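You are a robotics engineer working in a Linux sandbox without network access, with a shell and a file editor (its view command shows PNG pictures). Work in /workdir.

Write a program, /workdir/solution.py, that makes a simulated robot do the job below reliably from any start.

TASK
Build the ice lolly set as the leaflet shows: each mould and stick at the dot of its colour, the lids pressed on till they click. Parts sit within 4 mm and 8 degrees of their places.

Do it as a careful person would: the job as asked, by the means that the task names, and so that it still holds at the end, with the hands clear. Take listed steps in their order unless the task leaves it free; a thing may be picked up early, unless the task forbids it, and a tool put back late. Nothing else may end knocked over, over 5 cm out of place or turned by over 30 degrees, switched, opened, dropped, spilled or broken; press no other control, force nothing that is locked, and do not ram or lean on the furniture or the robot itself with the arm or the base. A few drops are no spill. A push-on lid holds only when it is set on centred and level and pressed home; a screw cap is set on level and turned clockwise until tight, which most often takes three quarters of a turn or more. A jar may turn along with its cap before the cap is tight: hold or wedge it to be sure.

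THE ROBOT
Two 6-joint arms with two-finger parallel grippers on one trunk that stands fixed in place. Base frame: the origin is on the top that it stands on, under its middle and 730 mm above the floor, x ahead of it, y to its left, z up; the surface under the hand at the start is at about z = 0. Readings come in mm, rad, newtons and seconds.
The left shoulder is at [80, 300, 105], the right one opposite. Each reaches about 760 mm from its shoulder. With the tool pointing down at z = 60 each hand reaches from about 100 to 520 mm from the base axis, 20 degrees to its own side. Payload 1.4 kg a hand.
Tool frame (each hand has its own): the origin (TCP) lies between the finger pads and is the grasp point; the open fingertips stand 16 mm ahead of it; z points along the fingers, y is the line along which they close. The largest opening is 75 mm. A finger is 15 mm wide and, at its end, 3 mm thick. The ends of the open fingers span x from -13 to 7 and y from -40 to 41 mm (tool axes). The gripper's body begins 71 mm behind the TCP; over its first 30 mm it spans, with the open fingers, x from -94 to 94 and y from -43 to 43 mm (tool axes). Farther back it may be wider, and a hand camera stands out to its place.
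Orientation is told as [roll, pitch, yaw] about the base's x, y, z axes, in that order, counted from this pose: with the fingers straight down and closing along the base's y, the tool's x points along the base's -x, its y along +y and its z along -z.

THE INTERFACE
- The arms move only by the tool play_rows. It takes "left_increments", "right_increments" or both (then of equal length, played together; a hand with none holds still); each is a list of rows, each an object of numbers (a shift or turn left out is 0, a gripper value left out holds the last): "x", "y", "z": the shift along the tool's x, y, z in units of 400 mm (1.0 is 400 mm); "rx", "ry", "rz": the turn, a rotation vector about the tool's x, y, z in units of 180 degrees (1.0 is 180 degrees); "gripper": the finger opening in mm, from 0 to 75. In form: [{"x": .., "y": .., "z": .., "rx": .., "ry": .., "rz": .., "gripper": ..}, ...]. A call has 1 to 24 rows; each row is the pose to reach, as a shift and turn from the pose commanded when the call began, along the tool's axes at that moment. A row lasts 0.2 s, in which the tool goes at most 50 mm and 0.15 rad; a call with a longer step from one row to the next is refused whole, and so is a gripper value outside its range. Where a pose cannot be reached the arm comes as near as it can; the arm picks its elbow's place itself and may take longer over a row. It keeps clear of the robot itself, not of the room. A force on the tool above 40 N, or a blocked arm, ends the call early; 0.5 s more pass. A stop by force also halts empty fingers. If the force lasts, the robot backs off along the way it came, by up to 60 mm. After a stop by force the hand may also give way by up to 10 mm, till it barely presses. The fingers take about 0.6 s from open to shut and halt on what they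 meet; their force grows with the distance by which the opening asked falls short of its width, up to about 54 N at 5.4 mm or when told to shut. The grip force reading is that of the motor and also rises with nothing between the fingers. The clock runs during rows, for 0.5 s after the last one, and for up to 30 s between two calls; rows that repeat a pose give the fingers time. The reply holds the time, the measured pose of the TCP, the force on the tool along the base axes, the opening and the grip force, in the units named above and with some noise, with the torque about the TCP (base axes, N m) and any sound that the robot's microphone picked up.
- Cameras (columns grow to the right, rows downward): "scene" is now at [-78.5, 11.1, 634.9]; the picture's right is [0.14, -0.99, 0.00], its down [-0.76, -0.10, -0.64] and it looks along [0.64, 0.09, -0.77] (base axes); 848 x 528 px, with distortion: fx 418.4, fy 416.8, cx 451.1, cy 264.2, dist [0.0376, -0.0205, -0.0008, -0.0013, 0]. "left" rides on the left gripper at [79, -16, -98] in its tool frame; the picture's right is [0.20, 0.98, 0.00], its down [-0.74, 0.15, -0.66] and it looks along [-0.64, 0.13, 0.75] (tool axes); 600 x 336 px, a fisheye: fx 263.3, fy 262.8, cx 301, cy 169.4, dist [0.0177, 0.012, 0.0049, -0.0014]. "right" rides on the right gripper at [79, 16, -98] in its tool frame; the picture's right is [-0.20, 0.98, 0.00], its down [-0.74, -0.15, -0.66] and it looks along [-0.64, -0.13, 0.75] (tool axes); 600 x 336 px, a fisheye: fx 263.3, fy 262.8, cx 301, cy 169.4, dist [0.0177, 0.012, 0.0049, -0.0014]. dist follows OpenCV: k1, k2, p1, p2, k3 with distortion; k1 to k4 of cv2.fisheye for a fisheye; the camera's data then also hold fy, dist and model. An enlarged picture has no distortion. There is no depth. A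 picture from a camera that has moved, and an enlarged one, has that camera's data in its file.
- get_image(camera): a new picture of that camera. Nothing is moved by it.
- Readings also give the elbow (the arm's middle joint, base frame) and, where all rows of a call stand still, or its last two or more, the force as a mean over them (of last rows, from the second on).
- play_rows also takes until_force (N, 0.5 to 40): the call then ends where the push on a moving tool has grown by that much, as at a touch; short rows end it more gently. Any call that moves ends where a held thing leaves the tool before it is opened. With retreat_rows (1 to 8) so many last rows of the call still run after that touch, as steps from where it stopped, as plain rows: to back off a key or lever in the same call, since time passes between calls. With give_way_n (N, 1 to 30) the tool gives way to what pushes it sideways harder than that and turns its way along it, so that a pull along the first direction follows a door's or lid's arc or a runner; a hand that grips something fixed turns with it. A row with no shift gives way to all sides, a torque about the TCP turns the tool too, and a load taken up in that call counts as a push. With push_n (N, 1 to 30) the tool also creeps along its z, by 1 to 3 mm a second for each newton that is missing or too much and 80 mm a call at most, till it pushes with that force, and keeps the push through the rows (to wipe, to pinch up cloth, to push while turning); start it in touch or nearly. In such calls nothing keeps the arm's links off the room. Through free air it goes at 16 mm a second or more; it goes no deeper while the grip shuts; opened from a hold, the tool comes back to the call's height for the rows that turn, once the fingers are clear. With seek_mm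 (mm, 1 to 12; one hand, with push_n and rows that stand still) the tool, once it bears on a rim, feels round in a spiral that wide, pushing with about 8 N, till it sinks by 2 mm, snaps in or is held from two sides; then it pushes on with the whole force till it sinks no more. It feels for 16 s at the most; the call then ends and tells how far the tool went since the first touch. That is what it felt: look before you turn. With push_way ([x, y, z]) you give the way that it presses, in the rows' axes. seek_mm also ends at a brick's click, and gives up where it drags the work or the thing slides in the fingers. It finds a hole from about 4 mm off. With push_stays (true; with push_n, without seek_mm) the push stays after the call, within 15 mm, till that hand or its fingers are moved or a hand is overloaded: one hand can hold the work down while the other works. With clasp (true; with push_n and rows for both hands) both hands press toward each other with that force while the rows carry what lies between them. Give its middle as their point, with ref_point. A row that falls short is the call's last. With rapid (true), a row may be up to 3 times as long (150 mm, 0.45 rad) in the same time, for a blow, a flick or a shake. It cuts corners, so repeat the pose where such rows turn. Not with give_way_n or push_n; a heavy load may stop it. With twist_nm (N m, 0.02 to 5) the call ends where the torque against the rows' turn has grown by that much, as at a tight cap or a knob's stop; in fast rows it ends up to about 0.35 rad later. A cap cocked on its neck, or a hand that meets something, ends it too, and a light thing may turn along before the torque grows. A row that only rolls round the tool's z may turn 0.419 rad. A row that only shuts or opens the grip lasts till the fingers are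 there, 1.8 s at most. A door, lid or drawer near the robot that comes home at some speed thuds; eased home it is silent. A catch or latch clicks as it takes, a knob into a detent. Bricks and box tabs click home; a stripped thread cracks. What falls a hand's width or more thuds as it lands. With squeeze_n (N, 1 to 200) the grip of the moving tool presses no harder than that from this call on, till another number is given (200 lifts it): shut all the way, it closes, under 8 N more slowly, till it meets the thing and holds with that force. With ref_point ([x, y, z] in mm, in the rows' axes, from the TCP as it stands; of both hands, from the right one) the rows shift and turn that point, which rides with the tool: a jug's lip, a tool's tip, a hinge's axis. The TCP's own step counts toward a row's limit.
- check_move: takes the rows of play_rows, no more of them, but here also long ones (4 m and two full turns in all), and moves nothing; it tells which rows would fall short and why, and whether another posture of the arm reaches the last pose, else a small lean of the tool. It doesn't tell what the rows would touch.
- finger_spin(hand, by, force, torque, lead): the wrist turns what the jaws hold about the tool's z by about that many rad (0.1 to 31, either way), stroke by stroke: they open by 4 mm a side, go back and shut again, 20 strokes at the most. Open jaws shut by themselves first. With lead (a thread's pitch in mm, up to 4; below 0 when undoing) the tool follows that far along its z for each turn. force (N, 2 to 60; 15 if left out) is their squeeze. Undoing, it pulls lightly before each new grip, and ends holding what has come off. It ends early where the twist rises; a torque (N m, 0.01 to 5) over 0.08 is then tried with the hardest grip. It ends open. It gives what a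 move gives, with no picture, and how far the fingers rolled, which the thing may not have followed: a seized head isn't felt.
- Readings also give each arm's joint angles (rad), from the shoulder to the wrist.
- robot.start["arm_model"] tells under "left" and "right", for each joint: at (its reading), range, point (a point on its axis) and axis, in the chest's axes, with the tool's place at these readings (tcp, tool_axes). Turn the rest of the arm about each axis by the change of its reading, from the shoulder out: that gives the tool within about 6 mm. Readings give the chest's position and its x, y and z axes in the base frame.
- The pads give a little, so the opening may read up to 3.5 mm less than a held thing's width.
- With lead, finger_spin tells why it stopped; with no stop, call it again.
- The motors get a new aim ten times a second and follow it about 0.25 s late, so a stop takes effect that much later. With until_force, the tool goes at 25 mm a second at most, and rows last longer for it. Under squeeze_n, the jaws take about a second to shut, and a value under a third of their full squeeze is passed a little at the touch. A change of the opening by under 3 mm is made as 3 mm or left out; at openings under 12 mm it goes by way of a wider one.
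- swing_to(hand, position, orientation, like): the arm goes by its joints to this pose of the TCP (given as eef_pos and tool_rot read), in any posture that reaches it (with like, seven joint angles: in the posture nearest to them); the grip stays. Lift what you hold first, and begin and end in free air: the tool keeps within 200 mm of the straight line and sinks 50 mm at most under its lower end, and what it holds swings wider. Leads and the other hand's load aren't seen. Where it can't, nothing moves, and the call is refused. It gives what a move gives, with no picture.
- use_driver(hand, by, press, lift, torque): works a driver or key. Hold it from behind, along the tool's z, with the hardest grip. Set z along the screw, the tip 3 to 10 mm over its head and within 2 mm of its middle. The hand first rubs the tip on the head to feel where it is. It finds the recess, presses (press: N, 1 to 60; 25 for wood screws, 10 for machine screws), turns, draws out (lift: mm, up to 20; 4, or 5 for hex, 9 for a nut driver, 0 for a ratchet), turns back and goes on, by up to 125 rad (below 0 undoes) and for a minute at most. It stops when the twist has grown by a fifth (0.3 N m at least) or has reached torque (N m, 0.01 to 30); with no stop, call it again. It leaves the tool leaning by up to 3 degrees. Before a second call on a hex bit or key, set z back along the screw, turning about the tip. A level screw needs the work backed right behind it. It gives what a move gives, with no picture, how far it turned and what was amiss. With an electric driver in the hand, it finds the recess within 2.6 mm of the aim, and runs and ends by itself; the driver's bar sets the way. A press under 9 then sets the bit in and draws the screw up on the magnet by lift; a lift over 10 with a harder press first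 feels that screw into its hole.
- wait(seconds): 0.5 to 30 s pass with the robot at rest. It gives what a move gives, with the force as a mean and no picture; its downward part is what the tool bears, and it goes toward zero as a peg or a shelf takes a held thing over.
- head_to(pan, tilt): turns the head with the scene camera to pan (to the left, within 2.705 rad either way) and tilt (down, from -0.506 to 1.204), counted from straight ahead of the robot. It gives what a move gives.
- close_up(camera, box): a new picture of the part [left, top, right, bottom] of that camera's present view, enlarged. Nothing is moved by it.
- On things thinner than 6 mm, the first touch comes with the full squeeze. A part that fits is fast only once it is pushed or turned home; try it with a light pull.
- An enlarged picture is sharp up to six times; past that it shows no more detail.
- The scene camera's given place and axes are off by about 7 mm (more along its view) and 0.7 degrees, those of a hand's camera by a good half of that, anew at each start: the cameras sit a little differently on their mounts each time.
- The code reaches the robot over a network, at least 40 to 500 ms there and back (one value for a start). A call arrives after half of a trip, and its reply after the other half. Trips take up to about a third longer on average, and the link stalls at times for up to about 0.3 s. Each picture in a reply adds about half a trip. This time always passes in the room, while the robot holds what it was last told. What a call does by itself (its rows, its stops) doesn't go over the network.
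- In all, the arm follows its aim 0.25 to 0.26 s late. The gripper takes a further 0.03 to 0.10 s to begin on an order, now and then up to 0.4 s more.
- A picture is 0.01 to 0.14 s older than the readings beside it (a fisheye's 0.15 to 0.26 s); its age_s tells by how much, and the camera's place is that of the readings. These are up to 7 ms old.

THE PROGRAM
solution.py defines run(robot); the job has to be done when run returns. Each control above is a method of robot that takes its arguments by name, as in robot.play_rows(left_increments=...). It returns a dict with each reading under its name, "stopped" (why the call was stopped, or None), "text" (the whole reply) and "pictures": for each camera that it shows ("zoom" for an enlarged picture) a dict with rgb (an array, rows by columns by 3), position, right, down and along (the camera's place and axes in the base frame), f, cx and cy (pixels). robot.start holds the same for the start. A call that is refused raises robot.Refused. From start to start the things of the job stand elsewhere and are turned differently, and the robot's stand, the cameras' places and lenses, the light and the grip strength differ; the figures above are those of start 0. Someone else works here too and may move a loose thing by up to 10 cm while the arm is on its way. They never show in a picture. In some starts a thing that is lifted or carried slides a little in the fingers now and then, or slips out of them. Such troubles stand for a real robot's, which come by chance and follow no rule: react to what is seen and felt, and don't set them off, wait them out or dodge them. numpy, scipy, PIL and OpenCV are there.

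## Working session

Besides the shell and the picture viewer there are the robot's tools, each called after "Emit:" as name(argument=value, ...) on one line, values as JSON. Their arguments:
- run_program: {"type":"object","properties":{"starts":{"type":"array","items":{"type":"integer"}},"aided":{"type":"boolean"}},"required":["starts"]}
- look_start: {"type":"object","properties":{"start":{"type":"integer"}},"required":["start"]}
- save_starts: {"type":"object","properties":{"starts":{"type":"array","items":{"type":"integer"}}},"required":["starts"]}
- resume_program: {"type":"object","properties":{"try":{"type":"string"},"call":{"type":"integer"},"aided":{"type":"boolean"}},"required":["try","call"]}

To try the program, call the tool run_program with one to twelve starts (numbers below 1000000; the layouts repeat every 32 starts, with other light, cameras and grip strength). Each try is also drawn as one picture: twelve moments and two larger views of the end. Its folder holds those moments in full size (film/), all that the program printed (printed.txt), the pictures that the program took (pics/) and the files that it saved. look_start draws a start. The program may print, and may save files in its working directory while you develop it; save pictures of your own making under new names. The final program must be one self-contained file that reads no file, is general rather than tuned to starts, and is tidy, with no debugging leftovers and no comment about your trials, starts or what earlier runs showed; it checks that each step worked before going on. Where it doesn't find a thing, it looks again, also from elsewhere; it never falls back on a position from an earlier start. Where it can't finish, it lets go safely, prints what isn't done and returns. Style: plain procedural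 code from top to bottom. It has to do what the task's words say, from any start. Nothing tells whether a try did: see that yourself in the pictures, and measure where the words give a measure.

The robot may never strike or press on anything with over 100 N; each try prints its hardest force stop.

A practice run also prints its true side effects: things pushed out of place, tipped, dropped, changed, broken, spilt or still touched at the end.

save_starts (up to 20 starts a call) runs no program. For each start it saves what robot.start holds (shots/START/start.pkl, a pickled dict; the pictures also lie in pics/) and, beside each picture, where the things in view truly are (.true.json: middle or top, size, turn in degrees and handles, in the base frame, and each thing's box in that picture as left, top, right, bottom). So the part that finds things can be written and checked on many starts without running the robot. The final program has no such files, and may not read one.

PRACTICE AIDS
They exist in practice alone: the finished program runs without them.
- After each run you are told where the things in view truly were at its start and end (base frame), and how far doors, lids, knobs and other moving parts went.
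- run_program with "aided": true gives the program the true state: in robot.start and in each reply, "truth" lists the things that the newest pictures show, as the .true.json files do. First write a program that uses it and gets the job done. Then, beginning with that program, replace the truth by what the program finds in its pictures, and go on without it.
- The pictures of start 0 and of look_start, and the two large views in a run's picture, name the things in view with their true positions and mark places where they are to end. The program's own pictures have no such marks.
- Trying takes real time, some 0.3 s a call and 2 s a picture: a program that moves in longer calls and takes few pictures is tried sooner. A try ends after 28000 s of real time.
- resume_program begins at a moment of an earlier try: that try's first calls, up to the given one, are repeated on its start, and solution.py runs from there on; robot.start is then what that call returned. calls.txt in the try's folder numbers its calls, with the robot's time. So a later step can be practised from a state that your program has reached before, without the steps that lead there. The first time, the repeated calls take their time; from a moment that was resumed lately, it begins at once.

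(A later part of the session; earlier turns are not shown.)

```bash
cd /workdir; cat src/p5*.py src/p6*.py
```

```text
# ---------------------------------------------------------------- finding things

WANTED = ({"blue": ["deck", "frame", "frame"]} | {colour: ["mould", "stick"] for colour in LOLLIES}
          | {"pink": ["filler"], "white": ["lid"] * 5})


def everything(job):
    return job.fixtures + [job.base] + job.parts


def outlines(view, item):
    """The convex pieces of the item's silhouette."""
    lumps = [carry(inv(view.T) @ item.T, lump) for lump in item.shape.lumps]
    return [cv2.convexHull(project(view, lump).astype(np.float32))[:, 0] for lump in lumps if lump[:, 2].min() > 10]


def painted(pieces, size, scale=1.0, corner=0):
    canvas = np.zeros(size, np.uint8)
    for piece in pieces:
        cv2.fillConvexPoly(canvas, np.int32(16 * np.clip((piece + 0.5) * scale - 0.5 - corner, -9999, 9999)), 1, shift=4)
    return canvas


def covered(view, things, size, scale=1.0):
    return painted([piece for item in things for piece in outlines(view, item)], size, scale)


def evidence(view, colour, known, place, grain=1.6):
    """A map with pixels of about grain mm: 1 where the colour shows and no known thing explains it,
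    -1 where it does not show, 0 where something may hide it. Also the map's scale."""
    scale = min(1.0, 1 / (grain * pixels_per_mm(view, place)))
    image = cv2.resize(view.image, None, fx=scale, fy=scale, interpolation=cv2.INTER_AREA)
    own = likeness(image, colour)
    if colour == "white":
        window = np.ones((int(45 * scale * pixels_per_mm(view, place)) | 1,) * 2)
        own = np.clip((own - np.maximum(cv2.morphologyEx(own, cv2.MORPH_OPEN, window), 0.4)) / 0.25, 0, 1)
    hidden = covered(view, [item for item in known if item.colour] + view.robot, own.shape, scale)
    alike = [item for item in known if item.colour == colour] + view.robot * (colour == "white")
    explained = cv2.dilate(covered(view, alike, own.shape, scale), np.ones((3, 3)))
    other = np.max([likeness(image, name) for name in COLOURS if name != colour], 0)
    against = (1 - own) * (1 - np.maximum(0.9 * hidden, 0.6 * other))
    return ((own - against) * (1 - explained)).astype(np.float32), scale


def blobs(view, mask, height, least, most=np.inf):
    """The mask's patches of a fitting area (mm2), the largest first: each as its middle and corners at this height."""
    _, _, stats, middles = cv2.connectedComponentsWithStats(mask.astype(np.uint8))
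    found = []
    for (left, top, width, rows, area), middle in zip(stats[1:], middles[1:]):
        if area >= 4:
            points = at_height(view, np.vstack([middle, (left, top) + np.mgrid[:2, :2].reshape(2, 4).T * (width, rows)]), height)
            found.append((area / pixels_per_mm(view, points[0]) ** 2, points))
    return [points for area, points in sorted(found, key=lambda pair: -pair[0]) if least < area < most]


def dots_in(view):
    return [(colour, points[0]) for colour in LOLLIES
            for points in blobs(view, likeness(view.image, colour) > 0.4, PLATE, 12, 260)]


def row_of_dots(view):
    """The colours and places of five dots in an even row, or None."""
    spots = dots_in(view)
    places = np.array([place for _, place in spots]).reshape(-1, 3)
    rows = []
    for first, last in zip(*np.nonzero(np.abs(norm(places[:, None] - places, axis=2) - 160) < 35)):
        gaps = norm(np.linspace(places[first], places[last], 5)[:, None] - places, axis=2)
        colours = [spots[k][0] for k in gaps.argmin(1)]
        if len(set(colours)) == 5 and gaps.min(1).max() < 5:
            rows.append((gaps.min(1).max(), colours, places[gaps.argmin(1)]))
    return min(rows, key=lambda row: row[0])[1:] if rows else None


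def base_under(places):
    """The pose of the base whose dots, from the first seat to the last, lie at these places."""
    T = pose(places.mean(0), Z * heading(places[-1] - places[0]))
    return T @ pose((-np.mean(SEATS), -DOT_ROW, -PLATE))


def dots_on(base, colours):
    return [thing("dot", colour, base.T @ pose((x, DOT_ROW, PLATE + 0.1))) for colour, x in zip(colours, SEATS)]


def base_by_dots(job, view):
    """The pose of the base by three or more of its dots, or None."""
    spots = [(job.dots.index(colour), place) for colour, place in dots_in(view)]
    trials = []
    for a, first in spots:
        for b, last in spots:
            if b - a >= 2 and abs(norm(last - first) / (SEATS[b] - SEATS[a]) - 1) < 0.25:
                row = first + np.outer(np.arange(5) - a, last - first) / (b - a)
                found = {k for k, place in spots if norm(row[k] - place) < 4}
                trials += [(len(found) - norm(row[2] - middle_of(job.base)) / 150, row)] * (len(found) >= 3)
    return base_under(max(trials, key=lambda trial: trial[0])[1]) if trials else None


def find_base(job):
    """Finds the base and the order of its dots; as it lies level on the table, it puts the scene camera right."""
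    wide = wide_view(job, "scene")
    job.scene_T = wide.T
    found = row_of_dots(wide)
    if found is None:
        return False
    view = close_view(job, "scene", carry(base_under(found[1]), square(0, 345, 170, (-20, DOT_ROW))))
    told, trials = view.T, []
    for way in (1, -1):
        base, view.T = thing("base", "white", base_under(found[1][::way])), told
        marks = dots_on(base, found[0][::way])
        fit([view], [base] + marks, [freedom([base] + marks, base.T, spread(20, 0.01, 0.002, 3)),
                                     freedom([view], told, spread(5, 6, 0.5, 0.5))], [], (3, 2, 1.5, 1, 0.7, 0.4, 0.3))
        trials.append((base.support, found[0][::way], base, view.T))
    _, job.dots, job.base, job.scene_T = max(trials, key=lambda trial: trial[0])
    job.scene_fix = job.scene_T @ inv(told) @ job.scene_fix
    return job.base.match > 0.4


def find_room(job, view):
    """The walls and the leaflet, from the line along which the table's wood ends."""
    hue, saturation, _ = np.moveaxis(cv2.cvtColor(view.image, cv2.COLOR_RGB2HSV), -1, 0)
    wood = ((np.abs(hue - 25) < 22) & (saturation > 0.24)).astype(np.uint8)
    wood = cv2.morphologyEx(wood, cv2.MORPH_OPEN, np.ones((9, 5)))
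    columns = np.flatnonzero(wood.any(0))
    rows = wood.argmax(0)[columns]
    free = covered(view, view.robot, wood.shape)[rows, columns] == 0
    feet = at_height(view, np.c_[columns, rows - 0.5][free], 0)
    feet = rest = feet[norm(feet, axis=1) < 1100]
    ways = spin(Z, np.arange(-120, 120, 0.25) * DEG)[:, :3, 0]
    while len(rest) > 40:
        votes = np.array([np.bincount((np.clip(rest @ way, 0, 1200) / 3).astype(int), minlength=401) for way in ways])
        votes = (votes[:, 1:] + votes[:, :-1])[:, 100:]
        k, step = np.unravel_index(votes.argmax(), votes.shape)
        if votes.max() < 30:
            break
        beyond = rest @ ways[k] - 3 * (step + 101)
        line, rest = rest[np.abs(beyond) <= 3.01], rest[np.abs(beyond) > 12]
        T = pose(line.mean(0), Z * heading(ways[k]))
        if (carry(inv(T), feet)[:, 0] > 60).sum() < 25:
            job.room.append(thing("wall", T=T))
        else:
            middle = np.percentile(carry(inv(T), line)[:, 1], (3, 97)).mean()
            leaflet = thing("leaflet", "white", T @ pose(Y * middle, Y * 30 * DEG))
            fit([view], [leaflet], [freedom([leaflet], T, (2, 30, 1, 0.003, 0.1, 0.01))], [], (4, 2), (25, 15, 8))
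            if leaflet.match > 0.3:
                job.fixtures.append(leaflet)


def bring_down(view, item, level):
    """Slides the item along the camera's line of sight till it stands at this level."""
    ray = unit(middle_of(item) - view.T[:3, 3])
    item.T = pose(ray * (level - corners_of(item)[:, 2].min()) / min(ray[2], -0.3)) @ item.T


def level_under(job, item):
    """The height of the table, or of the tray, under the item."""
    for tray in job.fixtures:
        off = carry(inv(tray.T), middle_of(item)) - tray.shape.middle
        if tray.kind.endswith("tray") and (np.abs(off) < tray.shape.half)[:2].all():
            return tray.T[2, 3] if tray.kind.startswith(item.kind) else TRAY
    return 0


def put_on_its_level(job, view, item):
    for _ in range(2):
        level = level_under(job, item)
        if abs(corners_of(item)[:, 2].min() - level) < 25:
            bring_down(view, item, level)


def find_trays(job, view):
    """Each tray lies where the things that it holds show it to be."""
    sticks = [item for item in job.parts if item.kind == "stick" and item.T[2, 2] > 0.95]
    for stick in sticks:
        bring_down(view, stick, TRAY)
    feet, trials = np.array([middle_of(stick) for stick in sticks]), []
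    for a, b in np.ndindex(len(feet), len(feet)):
        for k in range(-2, 3) if feet[b, 0] - feet[a, 0] > 80 else ():
            T = pose((*feet[a, :2], TRAY), Z * heading(feet[b] - feet[a])) @ pose(X * HOLDER_PITCH * k)
            holders = carry(T, np.outer(np.arange(-2, 3) * HOLDER_PITCH, X))
            trials.append((np.minimum(norm((holders[:, None] - feet)[..., :2], axis=2).min(1), 10).sum(), T))
    if trials:
        job.fixtures.append(thing("stick tray", T=min(trials, key=lambda trial: trial[0])[1]))
    for deck in job.parts:
        if deck.kind == "deck":
            bring_down(view, deck, RAILS)
            job.fixtures.append(thing("deck tray", T=pose((*middle_of(deck)[:2], RAILS), Z * heading(deck.T[:3, 0]))))
    for item in job.parts:
        put_on_its_level(job, view, item)


def resting(kind, colour, rest, yaw, place):
    """A thing that rests this way on a level face, its middle above this place."""
    item = thing(kind, colour, spin(Z, yaw) @ rest)
    item.T = pose(place - (*middle_of(item)[:2], corners_of(item)[:, 2].min())) @ item.T
    item.sunk = KINDS[kind].sunk if rest is UPRIGHT else -1
    return item


def guesses(view, colour, kinds, known, place, floor):
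    """Things of these kinds that might rest near the place, each where its silhouette explains most."""
    weights, scale = evidence(view, colour, known, place)
    weights = np.pad(weights, 30)
    found = []
    for kind in kinds:
        for rest in KINDS[kind].rests:
            trials = []
            for yaw in np.linspace(0, 2 * np.pi, 96 if kind == "deck" else 24, endpoint=False):
                item = resting(kind, colour, rest, yaw, Z * floor)
                height = middle_of(item)[2]
                item.T = pose(at_height(view, pixels(view, place), height) - Z * height) @ item.T
                pieces = outlines(view, item)
                if not pieces:
                    continue
                corner = np.floor(np.vstack(pieces).min(0) * scale) - 1
                size = np.int32(np.vstack(pieces).max(0) * scale - corner)[::-1] + 2
                if (size > weights.shape).any():
                    continue
                scores = cv2.matchTemplate(weights, np.float32(painted(pieces, size, scale, corner)), cv2.TM_CCORR)
                _, score, _, best = cv2.minMaxLoc(scores)
                moved = pixels(view, middle_of(item)) + (best - corner - 30) / scale
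                item.T = pose(at_height(view, moved, height) - middle_of(item)) @ item.T
                trials.append((score, item))
            trials.sort(key=lambda trial: -trial[0])
            for score, item in trials:
                if not any(alike_poses(kind, item.T, other.T, 12, 25 * DEG) for _, other in found if other.kind == kind):
                    found.append((score, item))
    found.sort(key=lambda trial: -trial[0])
    return [item for score, item in found[:8] if score > max(0.7 * found[0][0], 25)]


def alike_poses(kind, A, B, distance, angle):
    """Whether a thing of this kind would look much the same at both poses."""
    middle, same = SHAPES[kind].middle, np.array(KINDS[kind].same)
    cosine = (np.einsum("ab,kab->k", (inv(B) @ A)[:3, :3], same[:, :3, :3]).max() - 1) / 2
    return norm(carry(A, middle) - carry(B, middle)) < distance and cosine > np.cos(angle)


def upright_frame(item):
    return pose(middle_of(item))


def identify(job, view, colour, kinds, place):
    """The thing of one of these kinds that the view shows near the place, or None."""
    known = everything(job)
    for floor, tilt in ((5, 3), (5, 15), (60, 15)):
        trials = guesses(view, colour, kinds, known, place, floor)
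        for item in trials:
            fit([view], [item], [freedom([item], upright_frame(item), spread(15, 8 + tilt, tilt, 12))], known,
                (2, 1.2, 0.7, 0.4), (8, 5, 3))
        best = max(trials, key=lambda item: item.support, default=None)
        if best is None or (best.match > 0.65 and best.seen > 1.8 * best.shape.radius):
            return best
    return None


def missing(job, colour):
    kinds = list(WANTED[colour])
    for item in job.parts:
        if item.colour == colour:
            kinds.remove(item.kind)
    return kinds


def on_table(job, place):
    """Whether the place is within the arms' reach and this side of the walls and the leaflet."""
    solid = [item for item in job.room + job.fixtures if item.kind in ("wall", "leaflet")]
    return norm(np.abs(place[:2]) - (60, 300)) < 750 and clearance(np.r_[place, 0][None], solid) > -25


def survey(job, camera):
    """Looks for the parts that are not yet known."""
    wide, zooms = wide_view(job, camera), []
    middle = at_height(wide, np.array(wide.image.shape[1::-1]) / 2, 0)
    for colour in list(WANTED) * 2:
        tried = []
        while missing(job, colour):
            weights, _ = evidence(wide, colour, everything(job), middle, grain=0.01)
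            patches = [points for points in blobs(wide, weights > 0.3, 25, 90, 30000) if on_table(job, points[0])
                       and all(norm(points[0] - place) > 10 for place in tried)]
            if not patches or len(tried) > 5:
                break
            place = patches[0][0]
            around = patches[0][1:] + 22 * unit(patches[0][1:] - place)
            view = next((zoom for zoom in zooms if in_picture(zoom, pixels(zoom, around)).all()), None)
            if view is None:
                view = close_view(job, camera, around)
                zooms.append(view)
            item = identify(job, view, colour, sorted(set(missing(job, colour))), place)
            if item is None:
                tried.append(place)
            else:
                put_on_its_level(job, view, item)
                job.parts.append(item)


# ---------------------------------------------------------------- keeping clear

def balls_of(item):
    """The balls (x, y, z, radius) that fill a thing; it may have many poses."""
    balls = item.shape.balls
    places = balls[:, :3] @ np.swapaxes(item.T[..., :3, :3], -1, -2) + item.T[..., None, :3, 3]
    return np.concatenate([places, np.broadcast_to(balls[:, 3:], places.shape[:-1] + (1,))], -1)


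def arm_balls(arm, angles, opening, loaded=False):
    links = arm.fix @ link_poses(angles, arm.hand)
    parts = arm_parts(arm, links, opening)[:5]
    if loaded:
        parts.append(thing(arm.held.kind, T=links[..., 6, :, :] @ arm.grasp))
    return np.concatenate([balls_of(part) for part in parts], -2)


def clearance(balls, things, most=40.0):
    """For each set of balls, how near it comes to any of the things."""
    flat = balls.reshape(-1, 4).astype(np.float32)
    gaps = np.full(len(flat), most, np.float32)
    for item in things:
        M = inv(item.T).astype(np.float32)
        local = flat[:, :3] @ M[:3, :3].T + M[:3, 3]
        outside = np.abs(local - np.float32(item.shape.middle)) - np.float32(item.shape.half)
        near = np.flatnonzero(np.maximum(np.maximum(outside[:, 0], outside[:, 1]), outside[:, 2]) - flat[:, 3] < gaps)
        local, least = local[near].T, gaps[near] + flat[near, 3]
        for middle, half in zip(np.float32(item.shape.box_middles), np.float32(item.shape.box_halves)):
            outside = np.abs(local - middle[:, None]) - half[:, None]
            least = np.minimum(least, norm(np.maximum(outside, 0), axis=0) + np.minimum(outside.max(0), 0))
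        gaps[near] = least - flat[near, 3]
    return gaps.reshape(balls.shape[:-1]).min(-1)


def other_arm(job, arm):
    return job.arms["left" if arm.hand == "right" else "right"]


def obstacles(job, but=None):
    return job.room + [item for item in everything(job) if item is not but]


# ---------------------------------------------------------------- moving

class Stuck(Exception):
    """A step did not work."""


PARKED = np.array([0, -0.6, 1.25, 1.45, 0, 0])


def take_in(job, reply):
    for hand, arm in job.arms.items():
        note_tool(arm, read_tool(reply, hand))
        arm.opening = reply[hand + "_opening"]
    job.clicks += "snap" in reply["text"] or "click" in reply["text"]
    job.touching = "leant on" in reply["text"]


def play(job, arm, commands, opening=None, **options):
    """Takes the motors through these angles, a row for each."""
    commands = [*between(arm, [arm.command, commands[0]], 36)[1:], *commands[1:]]
    for first in range(0, len(commands), 24):
        part = np.array(commands[first:first + 24])
        steps = inv(tool_pose(arm.command, arm.hand)) @ tool_pose(part, arm.hand)
        rows = [dict(zip(("x", "y", "z", "rx", "ry", "rz"), np.r_[step[:3, 3] / 400, turn_of(step) / np.pi].tolist()))
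                for step in steps]
        if opening is not None:
            rows[0]["gripper"] = float(np.clip(opening, 0, 75))
        try:
            reply = job.robot.play_rows(**{arm.hand + "_increments": rows}, **options)
        except job.robot.Refused as why:
            raise Stuck(f"the {arm.hand} arm refuses: {why}")
        take_in(job, reply)
        arm.command = arm.q if reply["stopped"] or f"row {len(rows)}:" in reply["text"] else part[-1]
        if reply["stopped"]:
            raise Stuck(f"the {arm.hand} arm was stopped: {reply['stopped']}")


def between(arm, corners, step):
    """Postures from corner to corner, so close that the tool goes about step mm from one to the next."""
    way = [corners[0]]
    for a, b in zip(corners, corners[1:]):
        tools = tool_pose(np.linspace(a, b, 7), arm.hand)
        length = 6 * (np.array([gap_between(A, B) for A, B in zip(tools, tools[1:])]) * (1, 280)).max()
        way += list(np.linspace(a, b, int(max(length, 150 * np.abs(b - a).max()) / step) + 2)[1:])
    return np.array(way)


def route(job, arm, goal, opening):
    """Postures from the present one to the goal that keep clear of everything, and their clearances."""
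    things = obstacles(job, arm.held) + parts_now(other_arm(job, arm))
    up = -np.eye(6)[1]
    vias = [[]] + [[arm.angles + a * up, goal + b * up] for a, b in ((0.1, 0.1), (0.22, 0.22), (0.4, 0.4), (0.6, 0.6))]
    for _ in range(60):
        lifts, shake = job.random.uniform(0, 0.5, (2, 1)), job.random.normal(0, (0.15, 0.05, 0.15, 0.2, 0.2, 0.2), (2, 6))
        vias.append(list(np.array([arm.angles, goal]) + lifts * up + shake * job.random.uniform(0.2, 1.5)))
    trials = []
    for via in vias:
        way = between(arm, [arm.angles] + [np.clip(q, JOINT_LOW + 0.08, JOINT_HIGH - 0.08) for q in via] + [goal], 11)
        gaps = clearance(arm_balls(arm, way, opening, arm.held is not None), things, 80) - arm.doubt
        gone = 2.0 * np.arange(len(way))
        wanted = np.minimum(22, np.minimum(gaps[0] + gone, gaps[-1] + gone[::-1]) - 2)
        trials.append(((wanted - gaps).max(), way, gaps))
        if trials[-1][0] <= 0:
            break
    _, way, gaps = min(trials, key=lambda trial: trial[0])
    if gaps.min() < min(6, gaps[0] - 1.5, gaps[-1] - 1.5):
        raise Stuck(f"the {arm.hand} arm has no free way")
    return way, gaps


def drive(job, arm, way, opening=None):
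    """Takes the links through these postures. Each command leads its joint by what the friction will keep back."""
    lead, commands = arm.command - motor_angles(arm, arm.angles), []
    for before, angles in zip([arm.angles, *way], way):
        friction = FRICTION + PLAY + DRAG * np.abs(weight_torques(angles, arm.hand))
        full = arm.bias + np.sign(angles - before) * friction
        lead = full + (lead - full) * np.exp(-np.abs(angles - before) / (0.13 * DEG))
        commands.append(motor_angles(arm, angles) + lead)
    if joint_room(np.array(commands)).min() < -0.06:
        raise Stuck(f"the {arm.hand} arm cannot reach that far")
    play(job, arm, np.clip(commands, JOINT_LOW + 0.005, JOINT_HIGH - 0.005), opening)
    if np.abs(way[-1] - arm.angles).max() < 0.7 * DEG:
        arm.bias = np.clip(arm.bias + 0.3 * (way[-1] - arm.angles), -0.5 * DEG, 0.5 * DEG)


def travel(job, arm, goal, opening=None):
    """Goes to a posture through free air, slowly where it comes near to things."""
    arm.fix = arm.stand
    way, gaps = route(job, arm, goal, max(arm.opening, opening or 0))
    kept = [k for k in range(1, len(way)) if k % 3 == 0 or gaps[max(k - 2, 0):k + 3].min() < 25 or k >= len(way) - 2]
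    drive(job, arm, way[kept], opening)
    check_hold(arm)


def park(job, arm):
    if np.abs(arm.angles - PARKED).max() > 0.15:
        travel(job, arm, PARKED)


def reach(job, arm, T, step=10):
    """Goes straight to a pose nearby."""
    distance, angle = gap_between(arm.T, T)
    count = int(max(distance / step, angle / 0.06)) + 1
    drive(job, arm, link_angles(arm, np.array([blend(arm.T, T, (k + 1) / count) for k in range(count)])))


def settle(job, arm, T, within=0.7, tries=4):
    """Reaches till the fingers, or the foot of what they hold, are there. Gives what is left to go."""
    point = np.zeros(3) if arm.held is None else arm.grasp[:3, 3]
    for _ in range(tries):
        reach(job, arm, T)
        if job.touching:
            raise Stuck(f"the {arm.hand} arm touches something")
        left = carry(T, point) - carry(arm.T, point)
        if norm(left * (1, 1, 0.4)) < within and gap_between(arm.T, T)[1] < within * DEG:
            break
    return left


def set_fingers(job, arm, opening, squeeze=200):
    play(job, arm, [arm.command] * 2, opening, squeeze_n=squeeze)


def check_hold(arm):
    if arm.held is not None and arm.opening < min(arm.width / 2, arm.width - 3):
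        raise Stuck(f"the {arm.held.colour} {arm.held.kind} has left the fingers")


# ---------------------------------------------------------------- calibrating an arm

def viewpoints(job, arm, points, count):
    """Postures, unlike one another, from which the hand's camera sees most of the points past the fingers."""
    yaw, tilt, swing, across, down, far = job.random.uniform((-2.4, -0.4, -0.5, -0.6, -0.45, 170),
                                                             (2.4, 0.6, 0.5, 0.6, 0.4, 340), (20000, 6)).T
    tools = spin(Z, yaw) @ spin(Y, -tilt) @ spin(X, swing) @ FINGERS_DOWN
    cameras = tools @ arm.mount @ spin(Y, across) @ spin(X, -down)
    tools[:, :3, 3] = points.mean(0) - cameras[:, :3, 3] - far[:, None] * cameras[:, :3, 2]
    angles = link_angles(arm, tools)
    view = wide_view(job, arm.hand)
    uv = project(view, (inv(tools @ arm.mount) @ np.c_[points, np.ones(len(points))].T)[:, :3].transpose(0, 2, 1))
    fingers = cv2.dilate(covered(view, parts_now(arm)[:3], view.image.shape[:2]), np.ones((15, 15)))
    shown = in_picture(view, uv, 25) & (np.abs(uv[..., 0] - view.lens["cx"]) < 230)
    shown[shown] = fingers[tuple(np.int32(uv[shown]).T[::-1])] == 0
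    angles = angles[(joint_room(angles) > 0.12) & (np.abs(angles[:, 4]) < 0.7) & (shown.mean(1) > 0.85)][:500]
    angles = angles[clearance(arm_balls(arm, angles, arm.opening), obstacles(job), 80) > 50]
    chosen = [np.median(angles, 0)] if len(angles) else []
    for _ in range(min(count, len(angles))):
        apart = norm((angles[:, None] - chosen) * (3, 2, 2, 1.5, 1.5, 1), axis=2).min(1)
        chosen.append(angles[apart.argmin() if len(chosen) == 1 else apart.argmax()])
    return chosen[1:]


def fit_arm(job, arm, sightings):
    """The joints' zeros, the camera's mount and the arm's stand that explain where its camera was seen to be."""
    doubt = np.r_[np.full(6, 0.04), spread(3, 3, 0.35, 0.35), spread(1.5, 0.5, 0.1, 0.35)]

    def misfit(x):
        arm.zero, arm.mount, arm.stand = x[:6], arm.told_mount @ pose(x[6:9], x[9:12]), nudge(job.base.T, x[12:])
        cameras = [arm.stand @ tool_pose(angles + arm.zero, arm.hand) @ arm.mount for angles, _ in sightings]
        offs = [offset(job.base.T, seen @ inv(camera)) for (_, seen), camera in zip(sightings, cameras)]
        return np.r_[(offs / spread(0.5, 0.5, 0.25, 0.15)).ravel(), x / doubt]

    misfit(least_squares(misfit, np.zeros(18), x_scale=doubt, loss="soft_l1", f_scale=2).x)
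    arm.fix = arm.stand
    note_tool(arm, tool_pose(arm.q, arm.hand))


def calibrate(job, arm):
    """Looks at the base from several sides to learn where the arm's camera and fingers truly are."""
    dots, sightings = dots_on(job.base, job.dots), []
    points = np.vstack([carry(job.base.T, square(PLATE, 270, 70))] + [dot.T[:3, 3] for dot in dots])
    set_fingers(job, arm, 15)
    for angles in viewpoints(job, arm, points, 14):
        travel(job, arm, angles)
        take_in(job, job.robot.wait(seconds=0.5))
        view = wide_view(job, arm.hand)
        seen = base_by_dots(job, view)
        if seen is None:
            continue
        view.T = job.base.T @ inv(seen) @ view.T
        fit([view], [job.base] + dots, [freedom([view], job.base.T, spread(8, 15, 3, 3))], everything(job),
            (6, 4, 3, 2, 1.5, 1, 0.7, 0.5))
        if job.base.match > 0.55:
            sightings.append((arm.angles - arm.zero, view.T))
            fit_arm(job, arm, sightings)
            arm.doubt = max(0, 24 - 6 * len(sightings))
        if len(sightings) == 8:
            break
    if len(sightings) < 5:
        raise Stuck(f"the {arm.hand} camera does not make out the base")
```

```bash
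cd /workdir; cat src/p7*.py src/p8*.py
```

```text
# ---------------------------------------------------------------- planning

STANDOFF, SPARE = 45, 12      # how far off the fingers wait, and how much wider than a part they open
# Grips taken askew, where there is no room for a square one: the part turns into line as the fingers shut.
SKEWS = [spin(X, a * DEG) for a in (-20, 20)] + [spin(Z, a * DEG) for a in (-25, 25)]


def seated(job, kind, x=None):
    return [item for item in job.parts if item.kind == kind and item.seat is not None and x in (None, item.seat)]


def hosts_of(job, kind, x):
    return seated(job, KINDS[kind].host, x if kind in ("lid", "stick") else None)


def drawn_pose(job, kind, x):
    """Where the leaflet shows a part of this kind, x along the base."""
    return job.base.T @ pose((x, 0, KINDS[kind].level))


def seat_pose(job, kind, x):
    """As drawn, but over the mouth of what takes the part, which has some play of its own."""
    shifts = []
    for host in hosts_of(job, kind, x):
        mouth = Z * host.shape.half[2] * (1 if host.kind == "deck" else 2)
        shifts.append(carry(host.T, mouth) - carry(drawn_pose(job, host.kind, host.seat), mouth))
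    return pose(np.mean(shifts or [np.zeros(3)], 0) * (1, 1, 0)) @ drawn_pose(job, kind, x)


def grips_of(kind):
    """Ways to hold a part: the tool's poses in the part's axes, with the width and a cost for each."""
    tools, widths, costs = [], [], []
    for rank, (place, line, width) in enumerate(KINDS[kind].holds):
        for y in (line, -line):
            frame, z = pose(place), unit(np.cross(y, Z if abs(y[2]) < 0.9 else X))
            frame[:3, :3] = np.array([np.cross(y, z), y, z]).T
            for depth in (2, 6, 10):
                tools += list(frame @ spin(Y, np.arange(36) * 10 * DEG) @ pose((2, 0, -depth)))
                widths += [width] * 36
                costs += [0.6 * rank / len(KINDS[kind].holds) + 0.02 * depth] * 36
    return Record(tools=np.array(tools), widths=np.array(widths), costs=np.array(costs))


def gap_cost(gaps):
    return np.where(gaps > 0.5, 2 * np.exp(-np.maximum(gaps, 0) / 5), np.inf)


def above(arm, T, height, straight=0):
    """The tool this far over T. Higher than straight, it leans outward as far as the wrist needs."""
    T = raised(T, height)
    for _ in range(4 if height > straight else 0):
        q = link_angles(arm, T) - arm.zero
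        lean = 0.7 * np.clip(q[..., 3] - JOINT_HIGH[3] + 0.1, 0, 0.1)
        T[..., :3, :3] = (spin(Z, q[..., 0]) @ spin(Y, -lean) @ spin(Z, -q[..., 0]) @ T)[..., :3, :3]
    return T


def awkwardness(arm, tools, openings, depth, things, item=None, margin=0):
    """For each pose, how tight it is for the joints and among things to come down to it, the last depth mm straight."""
    ways = link_angles(arm, np.stack([above(arm, tools, height, depth) for height in (0, 14, 30, max(STANDOFF, depth))], 1))
    room = joint_room(ways - arm.zero).min(1)
    costs = np.where(room > 0.04 + 0.01 * margin, 0.08 / np.maximum(room, 0.04) + 0.3 * ways[:, 0, 4] ** 2, np.inf)
    costs[tools[:, 2, 2] > 0] = np.inf
    for opening in np.unique(openings):
        for heights in ([0], [1, 2, 3]):
            some = np.flatnonzero(np.isfinite(costs) & (openings == opening))
            balls = arm_balls(arm, ways[some][:, heights], opening)
            gaps = clearance(balls, things, 25).min(1, initial=25)
            if item is not None:
                gaps = np.minimum(gaps, 4 * clearance(balls, [item], 9).min(1, initial=9) - 2)
            costs[some] += gap_cost(gaps - margin) / len(heights)
    return costs


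def lift_for(job, item):
    """How far the item has to go straight up to be free."""
    others = [other for other in everything(job) if other is not item and other.kind != "leaflet"]
    free = [height for height in (8, 18, 42) if clearance(balls_of(thing(item.kind, T=raised(item.T, height))), others) > 2]
    return min(free, default=KINDS[item.kind].depth + 12)


def pick_costs(job, arm, item, grips, skew=UPRIGHT):
    spare = SPARE if skew is UPRIGHT else SPARE + 14
    return grips.costs + awkwardness(arm, item.T @ grips.tools @ skew, np.minimum(grips.widths + spare, 75),
                                     lift_for(job, item), obstacles(job, item), item)


def seat_costs(job, arm, item, x, tools, widths, margin=1.5):
    """For each grip, the cost of seating the part with it, and the pose of the part that is best for that."""
    goals = seat_pose(job, item.kind, x) @ KINDS[item.kind].same
    costs = np.array([awkwardness(arm, goal @ tools, widths + 9, KINDS[item.kind].depth + 20,
                                  obstacles(job, item), thing(item.kind, T=goal), margin) for goal in goals])
    # With the fingers too steep or too flat, the wrist gives way under a push.
    tilts = np.arccos(np.clip(-(goals[:, None] @ tools)[..., 2, 2], -1, 1))
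    costs += (6 if item.kind == "lid" else 1) * (tilts - 15 * DEG) ** 2
    return costs.min(0), goals[costs.argmin(0)]


def meeting(job, item, giver, taker, given, taken):
    """The cost and the part's pose for passing it in mid air from one grip (tool, width) to another."""
    count = 3000
    poses = (spin(Z, job.random.uniform(-np.pi, np.pi, count)) @ spin(Y, np.arccos(job.random.uniform(-1, 1, count)))
             @ spin(Z, job.random.uniform(-np.pi, np.pi, count)))
    poses[:, :3, 3] = job.random.uniform((280, -60, 190), (420, 60, 300), (count, 3)) - poses[:, :3, :3] @ item.shape.middle
    ways = [link_angles(arm, poses[:, None] @ tool @ [UPRIGHT, pose(-Z * STANDOFF)])
            for arm, (tool, _) in ((giver, given), (taker, taken))]
    room = np.minimum(joint_room(ways[0]), joint_room(ways[1])).min(1)
    costs = np.where(room > 0.1, 0.15 / np.maximum(room, 0.1) + poses[:, 2, 3] / 400, np.inf)
    for k in np.argsort(costs)[:10]:
        if np.isfinite(costs[k]):
            balls = [arm_balls(arm, way[k], 60) for arm, way in zip((giver, taker), ways)]
            apart = [clearance(one[0], arm_parts(arm, arm.fix @ link_poses(way[k, 0], arm.hand), 60)[3:])
                     for one, arm, way in zip(balls, (taker, giver), ways[::-1])]
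            if min(apart + [clearance(one, obstacles(job, item)).min() for one in balls]) > 30:
                return costs[k], poses[k]
    return np.inf, None


def best_few(costs, count):
    order = np.argsort(costs)[:count]
    return order[np.isfinite(costs[order])]


def plan_passing(job, item, grips, giver, pick, seat):
    """The best pair of grips for the giver and the other hand, given what each costs to pick and to seat."""
    taker, firsts, seconds = other_arm(job, giver), best_few(pick, 60), best_few(seat, 60)
    pairs = []
    for first in firsts if len(seconds) else ():
        hand = hand_parts(giver, grips.tools[first], grips.widths[first] + SPARE)
        gaps = np.zeros(len(seconds))
        for width in np.unique(grips.widths[seconds]):
            some = grips.widths[seconds] == width
            parts = hand_parts(taker, grips.tools[seconds[some]], width + SPARE)
            gaps[some] = np.minimum(clearance(np.concatenate([balls_of(part) for part in parts], -2), hand),
                                    clearance(balls_of(parts[2]), hand) - 15)
        costs = pick[first] + seat[seconds] + 2 * gap_cost((gaps - 3) / 2)
        pairs += [(costs[k], first, seconds[k]) for k in best_few(costs, 3)]
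    plans = []
    for cost, first, second in sorted(pairs)[:25]:
        more, T = meeting(job, item, giver, taker, *[(grips.tools[k], grips.widths[k]) for k in (first, second)])
        if T is not None:
            plans.append((cost + more, first, second, T))
        if len(plans) == 4:
            break
    return min(plans, key=lambda plan: plan[0], default=(np.inf, None, None, None))


def plan_for(job, item, x, passing):
    """The cheapest way to bring the item to its seat: by one hand or, with passing, by both or by way of the table."""
    grips, plans = grips_of(item.kind), []
    seats = {hand: seat_costs(job, arm, item, x, grips.tools, grips.widths)[0] for hand, arm in job.arms.items()}
    for skew in [UPRIGHT] + SKEWS * passing:
        for hand, arm in job.arms.items():
            pick = pick_costs(job, arm, item, grips, skew) + (0 if skew is UPRIGHT else 2)
            pick += job.random.uniform(0, 0.5, len(pick)) * job.failures
            first = (pick + seats[hand]).argmin()
            options = [(pick[first] + seats[hand][first], first, None, None, x)]
            if passing:
                options.append((pick.min() + 6.5 + 3 * item.shifts, pick.argmin(), None, None, None))
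                options.append((*plan_passing(job, item, grips, arm, pick, seats[other_arm(job, arm).hand] + grips.costs), x))
            plans += [Record(cost=cost, item=item, x=goal, arm=arm, skew=skew, meeting=T,
                             grips=[(grips.tools[k], grips.widths[k]) for k in (first, second) if k is not None])
                      for cost, first, second, T, goal in options]
        if min(plan.cost for plan in plans) < 9:
            break
    return min(plans, key=lambda plan: plan.cost)


def choose(job, seats):
    """The plan for the first of the seats that is easy to fill, else for the easiest."""
    plans = []
    for passing in (False, True):
        for kind, colour, x in seats:
            loose = [item for item in job.parts if (item.kind, item.colour, item.seat) == (kind, colour, None)]
            plans += [plan_for(job, item, x, passing) for item in loose]
            if plans and min(plan.cost for plan in plans) < (7 if passing else 4):
                return min(plans, key=lambda plan: plan.cost)
    if not any(np.isfinite(plan.cost) for plan in plans):
        raise Stuck(f"no {seats[0][0]} can be taken hold of")
    return min(plans, key=lambda plan: plan.cost)


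# ---------------------------------------------------------------- handling parts

def stand_of(job):
    return [job.base] + [item for item in job.parts if item.seat is not None]


def play_of(item, shift=1.5, rise=0.5, tilt=1.5, yaw=2.0):
    return freedom([item], upright_frame(item), spread(shift, rise, tilt, yaw))


def slip_of(arm, share=1.0):
    """How the held part may have moved: mostly along the pads, and turning between them."""
    return freedom([arm.held], arm.T, share * np.array([3, 0.8, 3, 1.5 * DEG, 5 * DEG, 1.5 * DEG]))


def look(job, arm, points, targets, freedoms, rough=()):
    """Fits the targets to close views from the hand and from the head, and puts the hand's pose right."""
    views = [close_view(job, camera, points) for camera in (arm.hand, "scene")]
    riders = [views[0]] + ([] if arm.held is None else [arm.held])
    doubt = spread(1 + norm(arm.T[:2, 3] - job.base.T[:2, 3]) / 120, 1.2, 0.3, 0.3)
    fit(views, targets, freedoms + [freedom(riders, arm.T, doubt), freedom(views[1:], arm.T, spread(0.5, 0.5, 0.02, 0.02))],
        everything(job), (3, 2, 1.2, 0.7, 0.4, 0.3), rough)
    T = views[0].T @ inv(arm.mount)
    arm.fix, arm.T = T @ inv(arm.T) @ arm.fix, T
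    if arm.held is not None:
        arm.grasp = inv(T) @ arm.held.T
    return views


def plain_to_see(item):
    return item.match > 0.55 and item.support > 0.45 * item.seen and item.seen > 0.8 * item.shape.radius


def forget(job, item):
    job.parts = [other for other in job.parts if other is not item]


def around(item, margin):
    return corners_of(item) + margin * unit(corners_of(item) - middle_of(item))


def try_poses(job, views, item, poses, play):
    """While the item does not fit the views well, fits it from each of these poses, and keeps the best."""
    best = item.support, item.match, item.seen, item.T
    for rough in ((), (9, 6, 4)):
        for T in poses:
            if best[1] < 0.78:
                item.T = T
                fit(views, [item], [play()], everything(job), (3, 2, 2, 1.2, 0.7, 0.4, 0.3), rough)
                best = max(best, (item.support, item.match, item.seen, item.T), key=lambda trial: trial[0])
    item.support, item.match, item.seen, item.T = best


def see_held(job, arm):
    """Finds how the part lies in the fingers, also where it has turned or slid."""
    item, expected = arm.held, arm.grasp
    views = look(job, arm, around(item, 12), [item], [slip_of(arm)])
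    slips = [(0, 0, turn) for turn in (0, 18, -18, 45, -45)] + [(8, 0, 0), (-8, 0, 0), (0, 8, 0), (0, -8, 0)]
    try_poses(job, views, item, [arm.T @ pose((x, 0, z), Y * turn * DEG) @ expected for x, z, turn in slips],
              lambda: slip_of(arm, 3))
    arm.grasp = inv(arm.T) @ item.T if plain_to_see(item) else expected
    if not plain_to_see(item):
        raise Stuck(f"the {item.colour} {item.kind} does not show in the fingers")


def grip(job, arm, item, tool, width):
    """Shuts the fingers on the item, which comes into line with them, and checks that they hold it."""
    set_fingers(job, arm, 0, 45)
    if not width - 5 < arm.opening < width + 3 or arm.opening < 1:
        set_fingers(job, arm, width + SPARE)
        raise Stuck(f"the fingers missed the {item.colour} {item.kind}")
    off = offset(arm.T, item.T @ tool @ inv(arm.T)) * (1, 0, 1, 0, 1, 0)
    arm.held, arm.width, arm.grasp, item.sunk = item, width, pose(off[:3], off[3:]) @ inv(tool), -1


def let_go(job, arm):
    set_fingers(job, arm, arm.width + 9)
    arm.held = None


def pick(job, arm, item, tool, width, skew):
    opening, expected = min(75, width + (SPARE if skew is UPRIGHT else SPARE + 14)), item.T
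    travel(job, arm, link_angles(arm, above(arm, item.T @ tool @ skew, STANDOFF)), opening)
    settle(job, arm, above(arm, item.T @ tool @ skew, STANDOFF - 8), 3, 2)
    views = look(job, arm, around(item, 12), [item], [play_of(item, 4, 1, 2.5, 5)], (5,))
    try_poses(job, views, item, [expected], lambda: play_of(item, 12, 3, 10, 12))
    if not plain_to_see(item):
        forget(job, item)
        raise Stuck(f"the {item.colour} {item.kind} is not where it was")
    if not alike_poses(item.kind, item.T, expected, 9, 12 * DEG):
        raise Stuck(f"the {item.colour} {item.kind} has moved")
    T = item.T @ tool @ skew
    settle(job, arm, above(arm, T, 24), 1.5, 3)
    settle(job, arm, raised(T, 4), 2, 1)
    if norm(settle(job, arm, T, 0.8, 3)) > 5:
        raise Stuck(f"something is in the way of the {item.colour} {item.kind}")
    lift = lift_for(job, item) + 4
    grip(job, arm, item, tool, width)
    reach(job, arm, above(arm, arm.T, max(lift, STANDOFF), lift), 7)
    check_hold(arm)
    see_held(job, arm)


def hand_over(job, giver, T, tool, width):
    """The other hand takes the part, held up at the pose T, with this grip."""
    item, taker = giver.held, other_arm(job, giver)
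    travel(job, giver, link_angles(giver, T @ inv(giver.grasp)))
    see_held(job, giver)
    travel(job, taker, link_angles(taker, item.T @ tool @ pose(-Z * STANDOFF)), width + SPARE)
    look(job, taker, around(item, 12), [item], [play_of(item, 2, 2, 2, 2)], (4,))
    giver.grasp = inv(giver.T) @ item.T
    check_hold(giver)
    if not plain_to_see(item):
        raise Stuck(f"the {taker.hand} camera does not make out the {item.colour} {item.kind}")
    settle(job, taker, item.T @ tool @ pose(-Z * 22), 1.5, 3)
    if norm(settle(job, taker, item.T @ tool, 0.8, 3)) > 4:
        raise Stuck("the hands are in each other's way")
    grip(job, taker, item, tool, width)
    let_go(job, giver)
    reach(job, giver, giver.T @ pose(-Z * STANDOFF))
    check_hold(taker)
    park(job, giver)
    see_held(job, taker)


def find_stand(job):
    """Finds the base anew, with all that stands on it; says whether it has moved."""
    stand, before = stand_of(job), job.base.T
    T = base_by_dots(job, wide_view(job, "scene"))
    if T is not None and gap_between(T, before)[0] > 4:
        for item in stand:
            item.T = T @ inv(before) @ item.T
    view = close_view(job, "scene", around(job.base, 25))
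    dots = dots_on(job.base, job.dots)
    marks = dots + [job.base] + seated(job, "deck")
    fit([view], marks, [freedom(stand + dots, job.base.T, spread(8, 0.01, 0.002, 3))], everything(job),
        (4, 3, 2, 1.2, 0.7, 0.4, 0.3))
    if sum(plain_to_see(mark) * (1 if mark.kind == "dot" else 3) for mark in marks) < 3:
        raise Stuck("the stand is not to be seen")
    return norm(corners_of(job.base) - carry(before, job.base.shape.corners), axis=1).max() > 2


def aim(job, arm, x):
    """Looks at the held part and its seat together. Gives the tool's pose for the part to be home."""
    item = arm.held
    hosts = hosts_of(job, item.kind, x)
    mouth = carry(drawn_pose(job, item.kind, x), square(KINDS[item.kind].depth - 12, 70, 70))
    marks = {id(mark): mark for mark in [item, job.base] + hosts + seated(job, "deck")}
    freedoms = [slip_of(arm, 0.5), freedom(stand_of(job), job.base.T, spread(1, 0.02, 0.01, 0.3))]
    freedoms += [play_of(host, 0.7, 0.2, 0.7, 0.7) for host in hosts]
    look(job, arm, np.vstack([around(item, 6), mouth]), list(marks.values()), freedoms)
    if not plain_to_see(item):
        see_held(job, arm)
    if not all(plain_to_see(host) or host.seen < host.shape.radius for host in hosts or [job.base]):
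        raise Stuck(f"the seat of the {item.colour} {item.kind} is not as it was")
    goals = seat_pose(job, item.kind, x) @ KINDS[item.kind].same
    return min(goals, key=lambda goal: gap_between(goal, item.T)[1]) @ inv(arm.grasp)


def press(job, arm, force):
    """Pushes straight down with about this force, by commanding the soft joints beyond where they stand."""
    start, links = arm.q, arm.fix @ link_poses(arm.angles, arm.hand)
    point = arm.T[:3, 3] if arm.held is None else middle_of(arm.held)
    bent = np.clip(start + joint_torques(links, point, -Z * force) / STIFFNESS, JOINT_LOW, JOINT_HIGH)
    play(job, arm, list(between(arm, [arm.command, bent], 7)[1:]))
    play(job, arm, list(between(arm, [arm.command, arm.q], 15)[1:]))


def insert(job, arm, x):
    """Lines the part up over its seat and lowers it in. Says whether it went home."""
    kind, clicks = arm.held.kind, job.clicks
    depth = KINDS[kind].depth
    for _ in range(3):
        home = aim(job, arm, x)
        moved = (arm.T @ arm.grasp - raised(home, depth + 4) @ arm.grasp)[:3, 3]
        settle(job, arm, raised(home, depth + 4), 0.45, 5)
        if norm(moved * (1, 1, 0.3)) < 2.5:
            break
    settle(job, arm, raised(home, depth), 0.6, 2)
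    for left in sorted({max(depth - 14, 0), min(depth - 14, 10) * (depth > 30), 0}, reverse=True):
        if settle(job, arm, raised(home, left - 1.5), 1.2, 3)[2] < (-9 if kind == "lid" else -5):
            reach(job, arm, raised(home, depth + 8))
            return False
    if kind == "lid":
        for force in (20, 30, 38):
            press(job, arm, force)
            if job.clicks > clicks:
                return True
        return False
    return True


def in_place(job, item, x):
    T = drawn_pose(job, item.kind, x)
    level = abs(middle_of(item)[2] - carry(T, item.shape.middle)[2]) < 2
    return plain_to_see(item) and level and alike_poses(item.kind, item.T, T, 3.2, (12 if item.kind == "filler" else 6) * DEG)


def place(job, arm, x):
    item = arm.held
    depth = KINDS[item.kind].depth
    costs, goals = seat_costs(job, arm, item, x, inv(arm.grasp)[None], np.array([arm.width]), -2)
    if not np.isfinite(costs[0]):
        raise Stuck(f"the {item.colour} {item.kind} lies badly in the fingers")
    travel(job, arm, link_angles(arm, raised(goals[0] @ inv(arm.grasp), depth + 20)))
    find_stand(job)
    settle(job, arm, raised(aim(job, arm, x), depth + 6), 1.5, 2)
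    if not any(insert(job, arm, x) for _ in range(3)):
        raise Stuck(f"the {item.colour} {item.kind} does not go in")
    let_go(job, arm)
    reach(job, arm, above(arm, arm.T, STANDOFF))
    look(job, arm, around(item, 25), [item] + (hosts_of(job, item.kind, x) or [job.base]), [play_of(item, 2.5, 2.5, 3, 3)])
    if not in_place(job, item, x):
        raise Stuck(f"the {item.colour} {item.kind} is not in its place")
    item.seat = x


def free_spot(job, arm):
    """A pose in which the held part can be let go on the table, and from which it is easy to bring to its seat."""
    item, count = arm.held, 2500
    rests = [rest @ same for rest in KINDS[item.kind].rests for same in KINDS[item.kind].same]
    rests = np.array([resting(item.kind, None, rest, 0, np.zeros(3)).T for rest in rests])
    poses = spin(Z, job.random.uniform(-np.pi, np.pi, count)) @ rests[job.random.integers(len(rests), size=count)]
    poses[:, :2, 3] += job.random.uniform((150, -300), (480, 300), (count, 2))
    things = obstacles(job, item)
    free = clearance(balls_of(thing(item.kind, T=poses)), [other for other in things if other.kind != "table"], 60)
    poses, free = poses[free > 15], free[free > 15]
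    x = next(x for kind, colour, x in empty_seats(job) if colour == item.colour)
    for drop in (0, 5, 12, 25):
        tools = raised(poses @ inv(arm.grasp), drop)
        costs = awkwardness(arm, tools, np.full(len(poses), arm.width + 9), 8, things) - free / 30
        trials, held_at = [], item.T
        for k in best_few(costs + (poses[:, 2, 2] < 0.9), 12):
            item.T = poses[k]
            trials.append((costs[k] + min(plan_for(job, item, x, False).cost, 7), raised(poses[k], drop)))
        item.T = held_at
        if trials:
            return min(trials, key=lambda trial: trial[0])[1]
    raise Stuck(f"there is no room to put the {item.colour} {item.kind} down")


def put_down(job, arm):
    """Sets the held part on a free spot of the table."""
    item, T = arm.held, free_spot(job, arm)
    travel(job, arm, link_angles(arm, above(arm, T @ inv(arm.grasp), STANDOFF)))
    settle(job, arm, raised(T @ inv(arm.grasp), 6), 1.5, 3)
    settle(job, arm, raised(T @ inv(arm.grasp), -2), 1, 3)
    let_go(job, arm)
    reach(job, arm, above(arm, arm.T, STANDOFF))
    item.shifts += 1
    look(job, arm, around(item, 25), [item], [play_of(item, 4, 2, 4, 4)])
    if not plain_to_see(item):
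        forget(job, item)


# ---------------------------------------------------------------- the job

def empty_seats(job):
    """The seats that are still empty in the first unfinished step, each as kind, colour and place along the base."""
    row = list(zip(job.dots, SEATS))[::-1]
    steps = {"frame": [("blue", x) for x in SOCKETS], "deck": [("blue", 0)], "mould": row,
             "lid": [("white", x) for _, x in row], "stick": row, "filler": [("pink", FILLER_SEAT)]}
    for kind, seats in steps.items():
        empty = [(kind, colour, x) for colour, x in seats if not seated(job, kind, x)]
        if empty:
            return empty
    return []


def free_hands(job):
    """After a step that failed: puts down what the hands hold and parks the arms."""
    for arm in job.arms.values():
        if arm.held is not None and arm.opening < min(arm.width / 2, arm.width - 3):
            forget(job, arm.held)
            arm.held = None
        if clearance(arm_balls(arm, arm.angles, arm.opening, arm.held is not None), obstacles(job, arm.held)) < 10:
            reach(job, arm, above(arm, arm.T, 30))
    for arm in job.arms.values():
        if arm.held is not None:
            put_down(job, arm)
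        park(job, arm)


def prepare(robot):
    job = Record(robot=robot, arms={hand: new_arm(robot.start, hand) for hand in SIDE}, white={}, lenses={},
                 scene_fix=np.eye(4), parts=[], fixtures=[], room=[thing("table", T=UPRIGHT), thing("trunk", T=UPRIGHT)],
                 base=None, dots=None, clicks=0, failures=0, random=np.random.default_rng(0))
    take_in(job, robot.head_to(pan=0, tilt=0.9))
    for arm in job.arms.values():
        play(job, arm, between(arm, [arm.command, PARKED], 33)[1:])
    if not find_base(job):
        raise Stuck("the base is not to be seen")
    view = wide_view(job, "scene")
    find_room(job, view)
    survey(job, "scene")
    find_trays(job, view)
    for arm in job.arms.values():
        calibrate(job, arm)
        park(job, arm)
    return job


def fill_a_seat(job):
    if any(missing(job, colour) for colour in WANTED):
        survey(job, "scene")
    plan = choose(job, empty_seats(job))
    arm = plan.arm
    park(job, other_arm(job, arm))
    pick(job, arm, plan.item, *plan.grips[0], plan.skew)
    if plan.meeting is not None:
        hand_over(job, arm, plan.meeting, *plan.grips[1])
        arm = other_arm(job, arm)
    if plan.x is None:
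        put_down(job, arm)
    else:
        place(job, arm, plan.x)


def build(job):
    while empty_seats(job) and job.failures < 4:
        try:
            fill_a_seat(job)
            job.failures = 0
        except Stuck as why:
            print("Trying again:", why)
            job.failures += 1
            free_hands(job)
    for arm in job.arms.values():
        park(job, arm)


def run(robot):
    build(prepare(robot))
```

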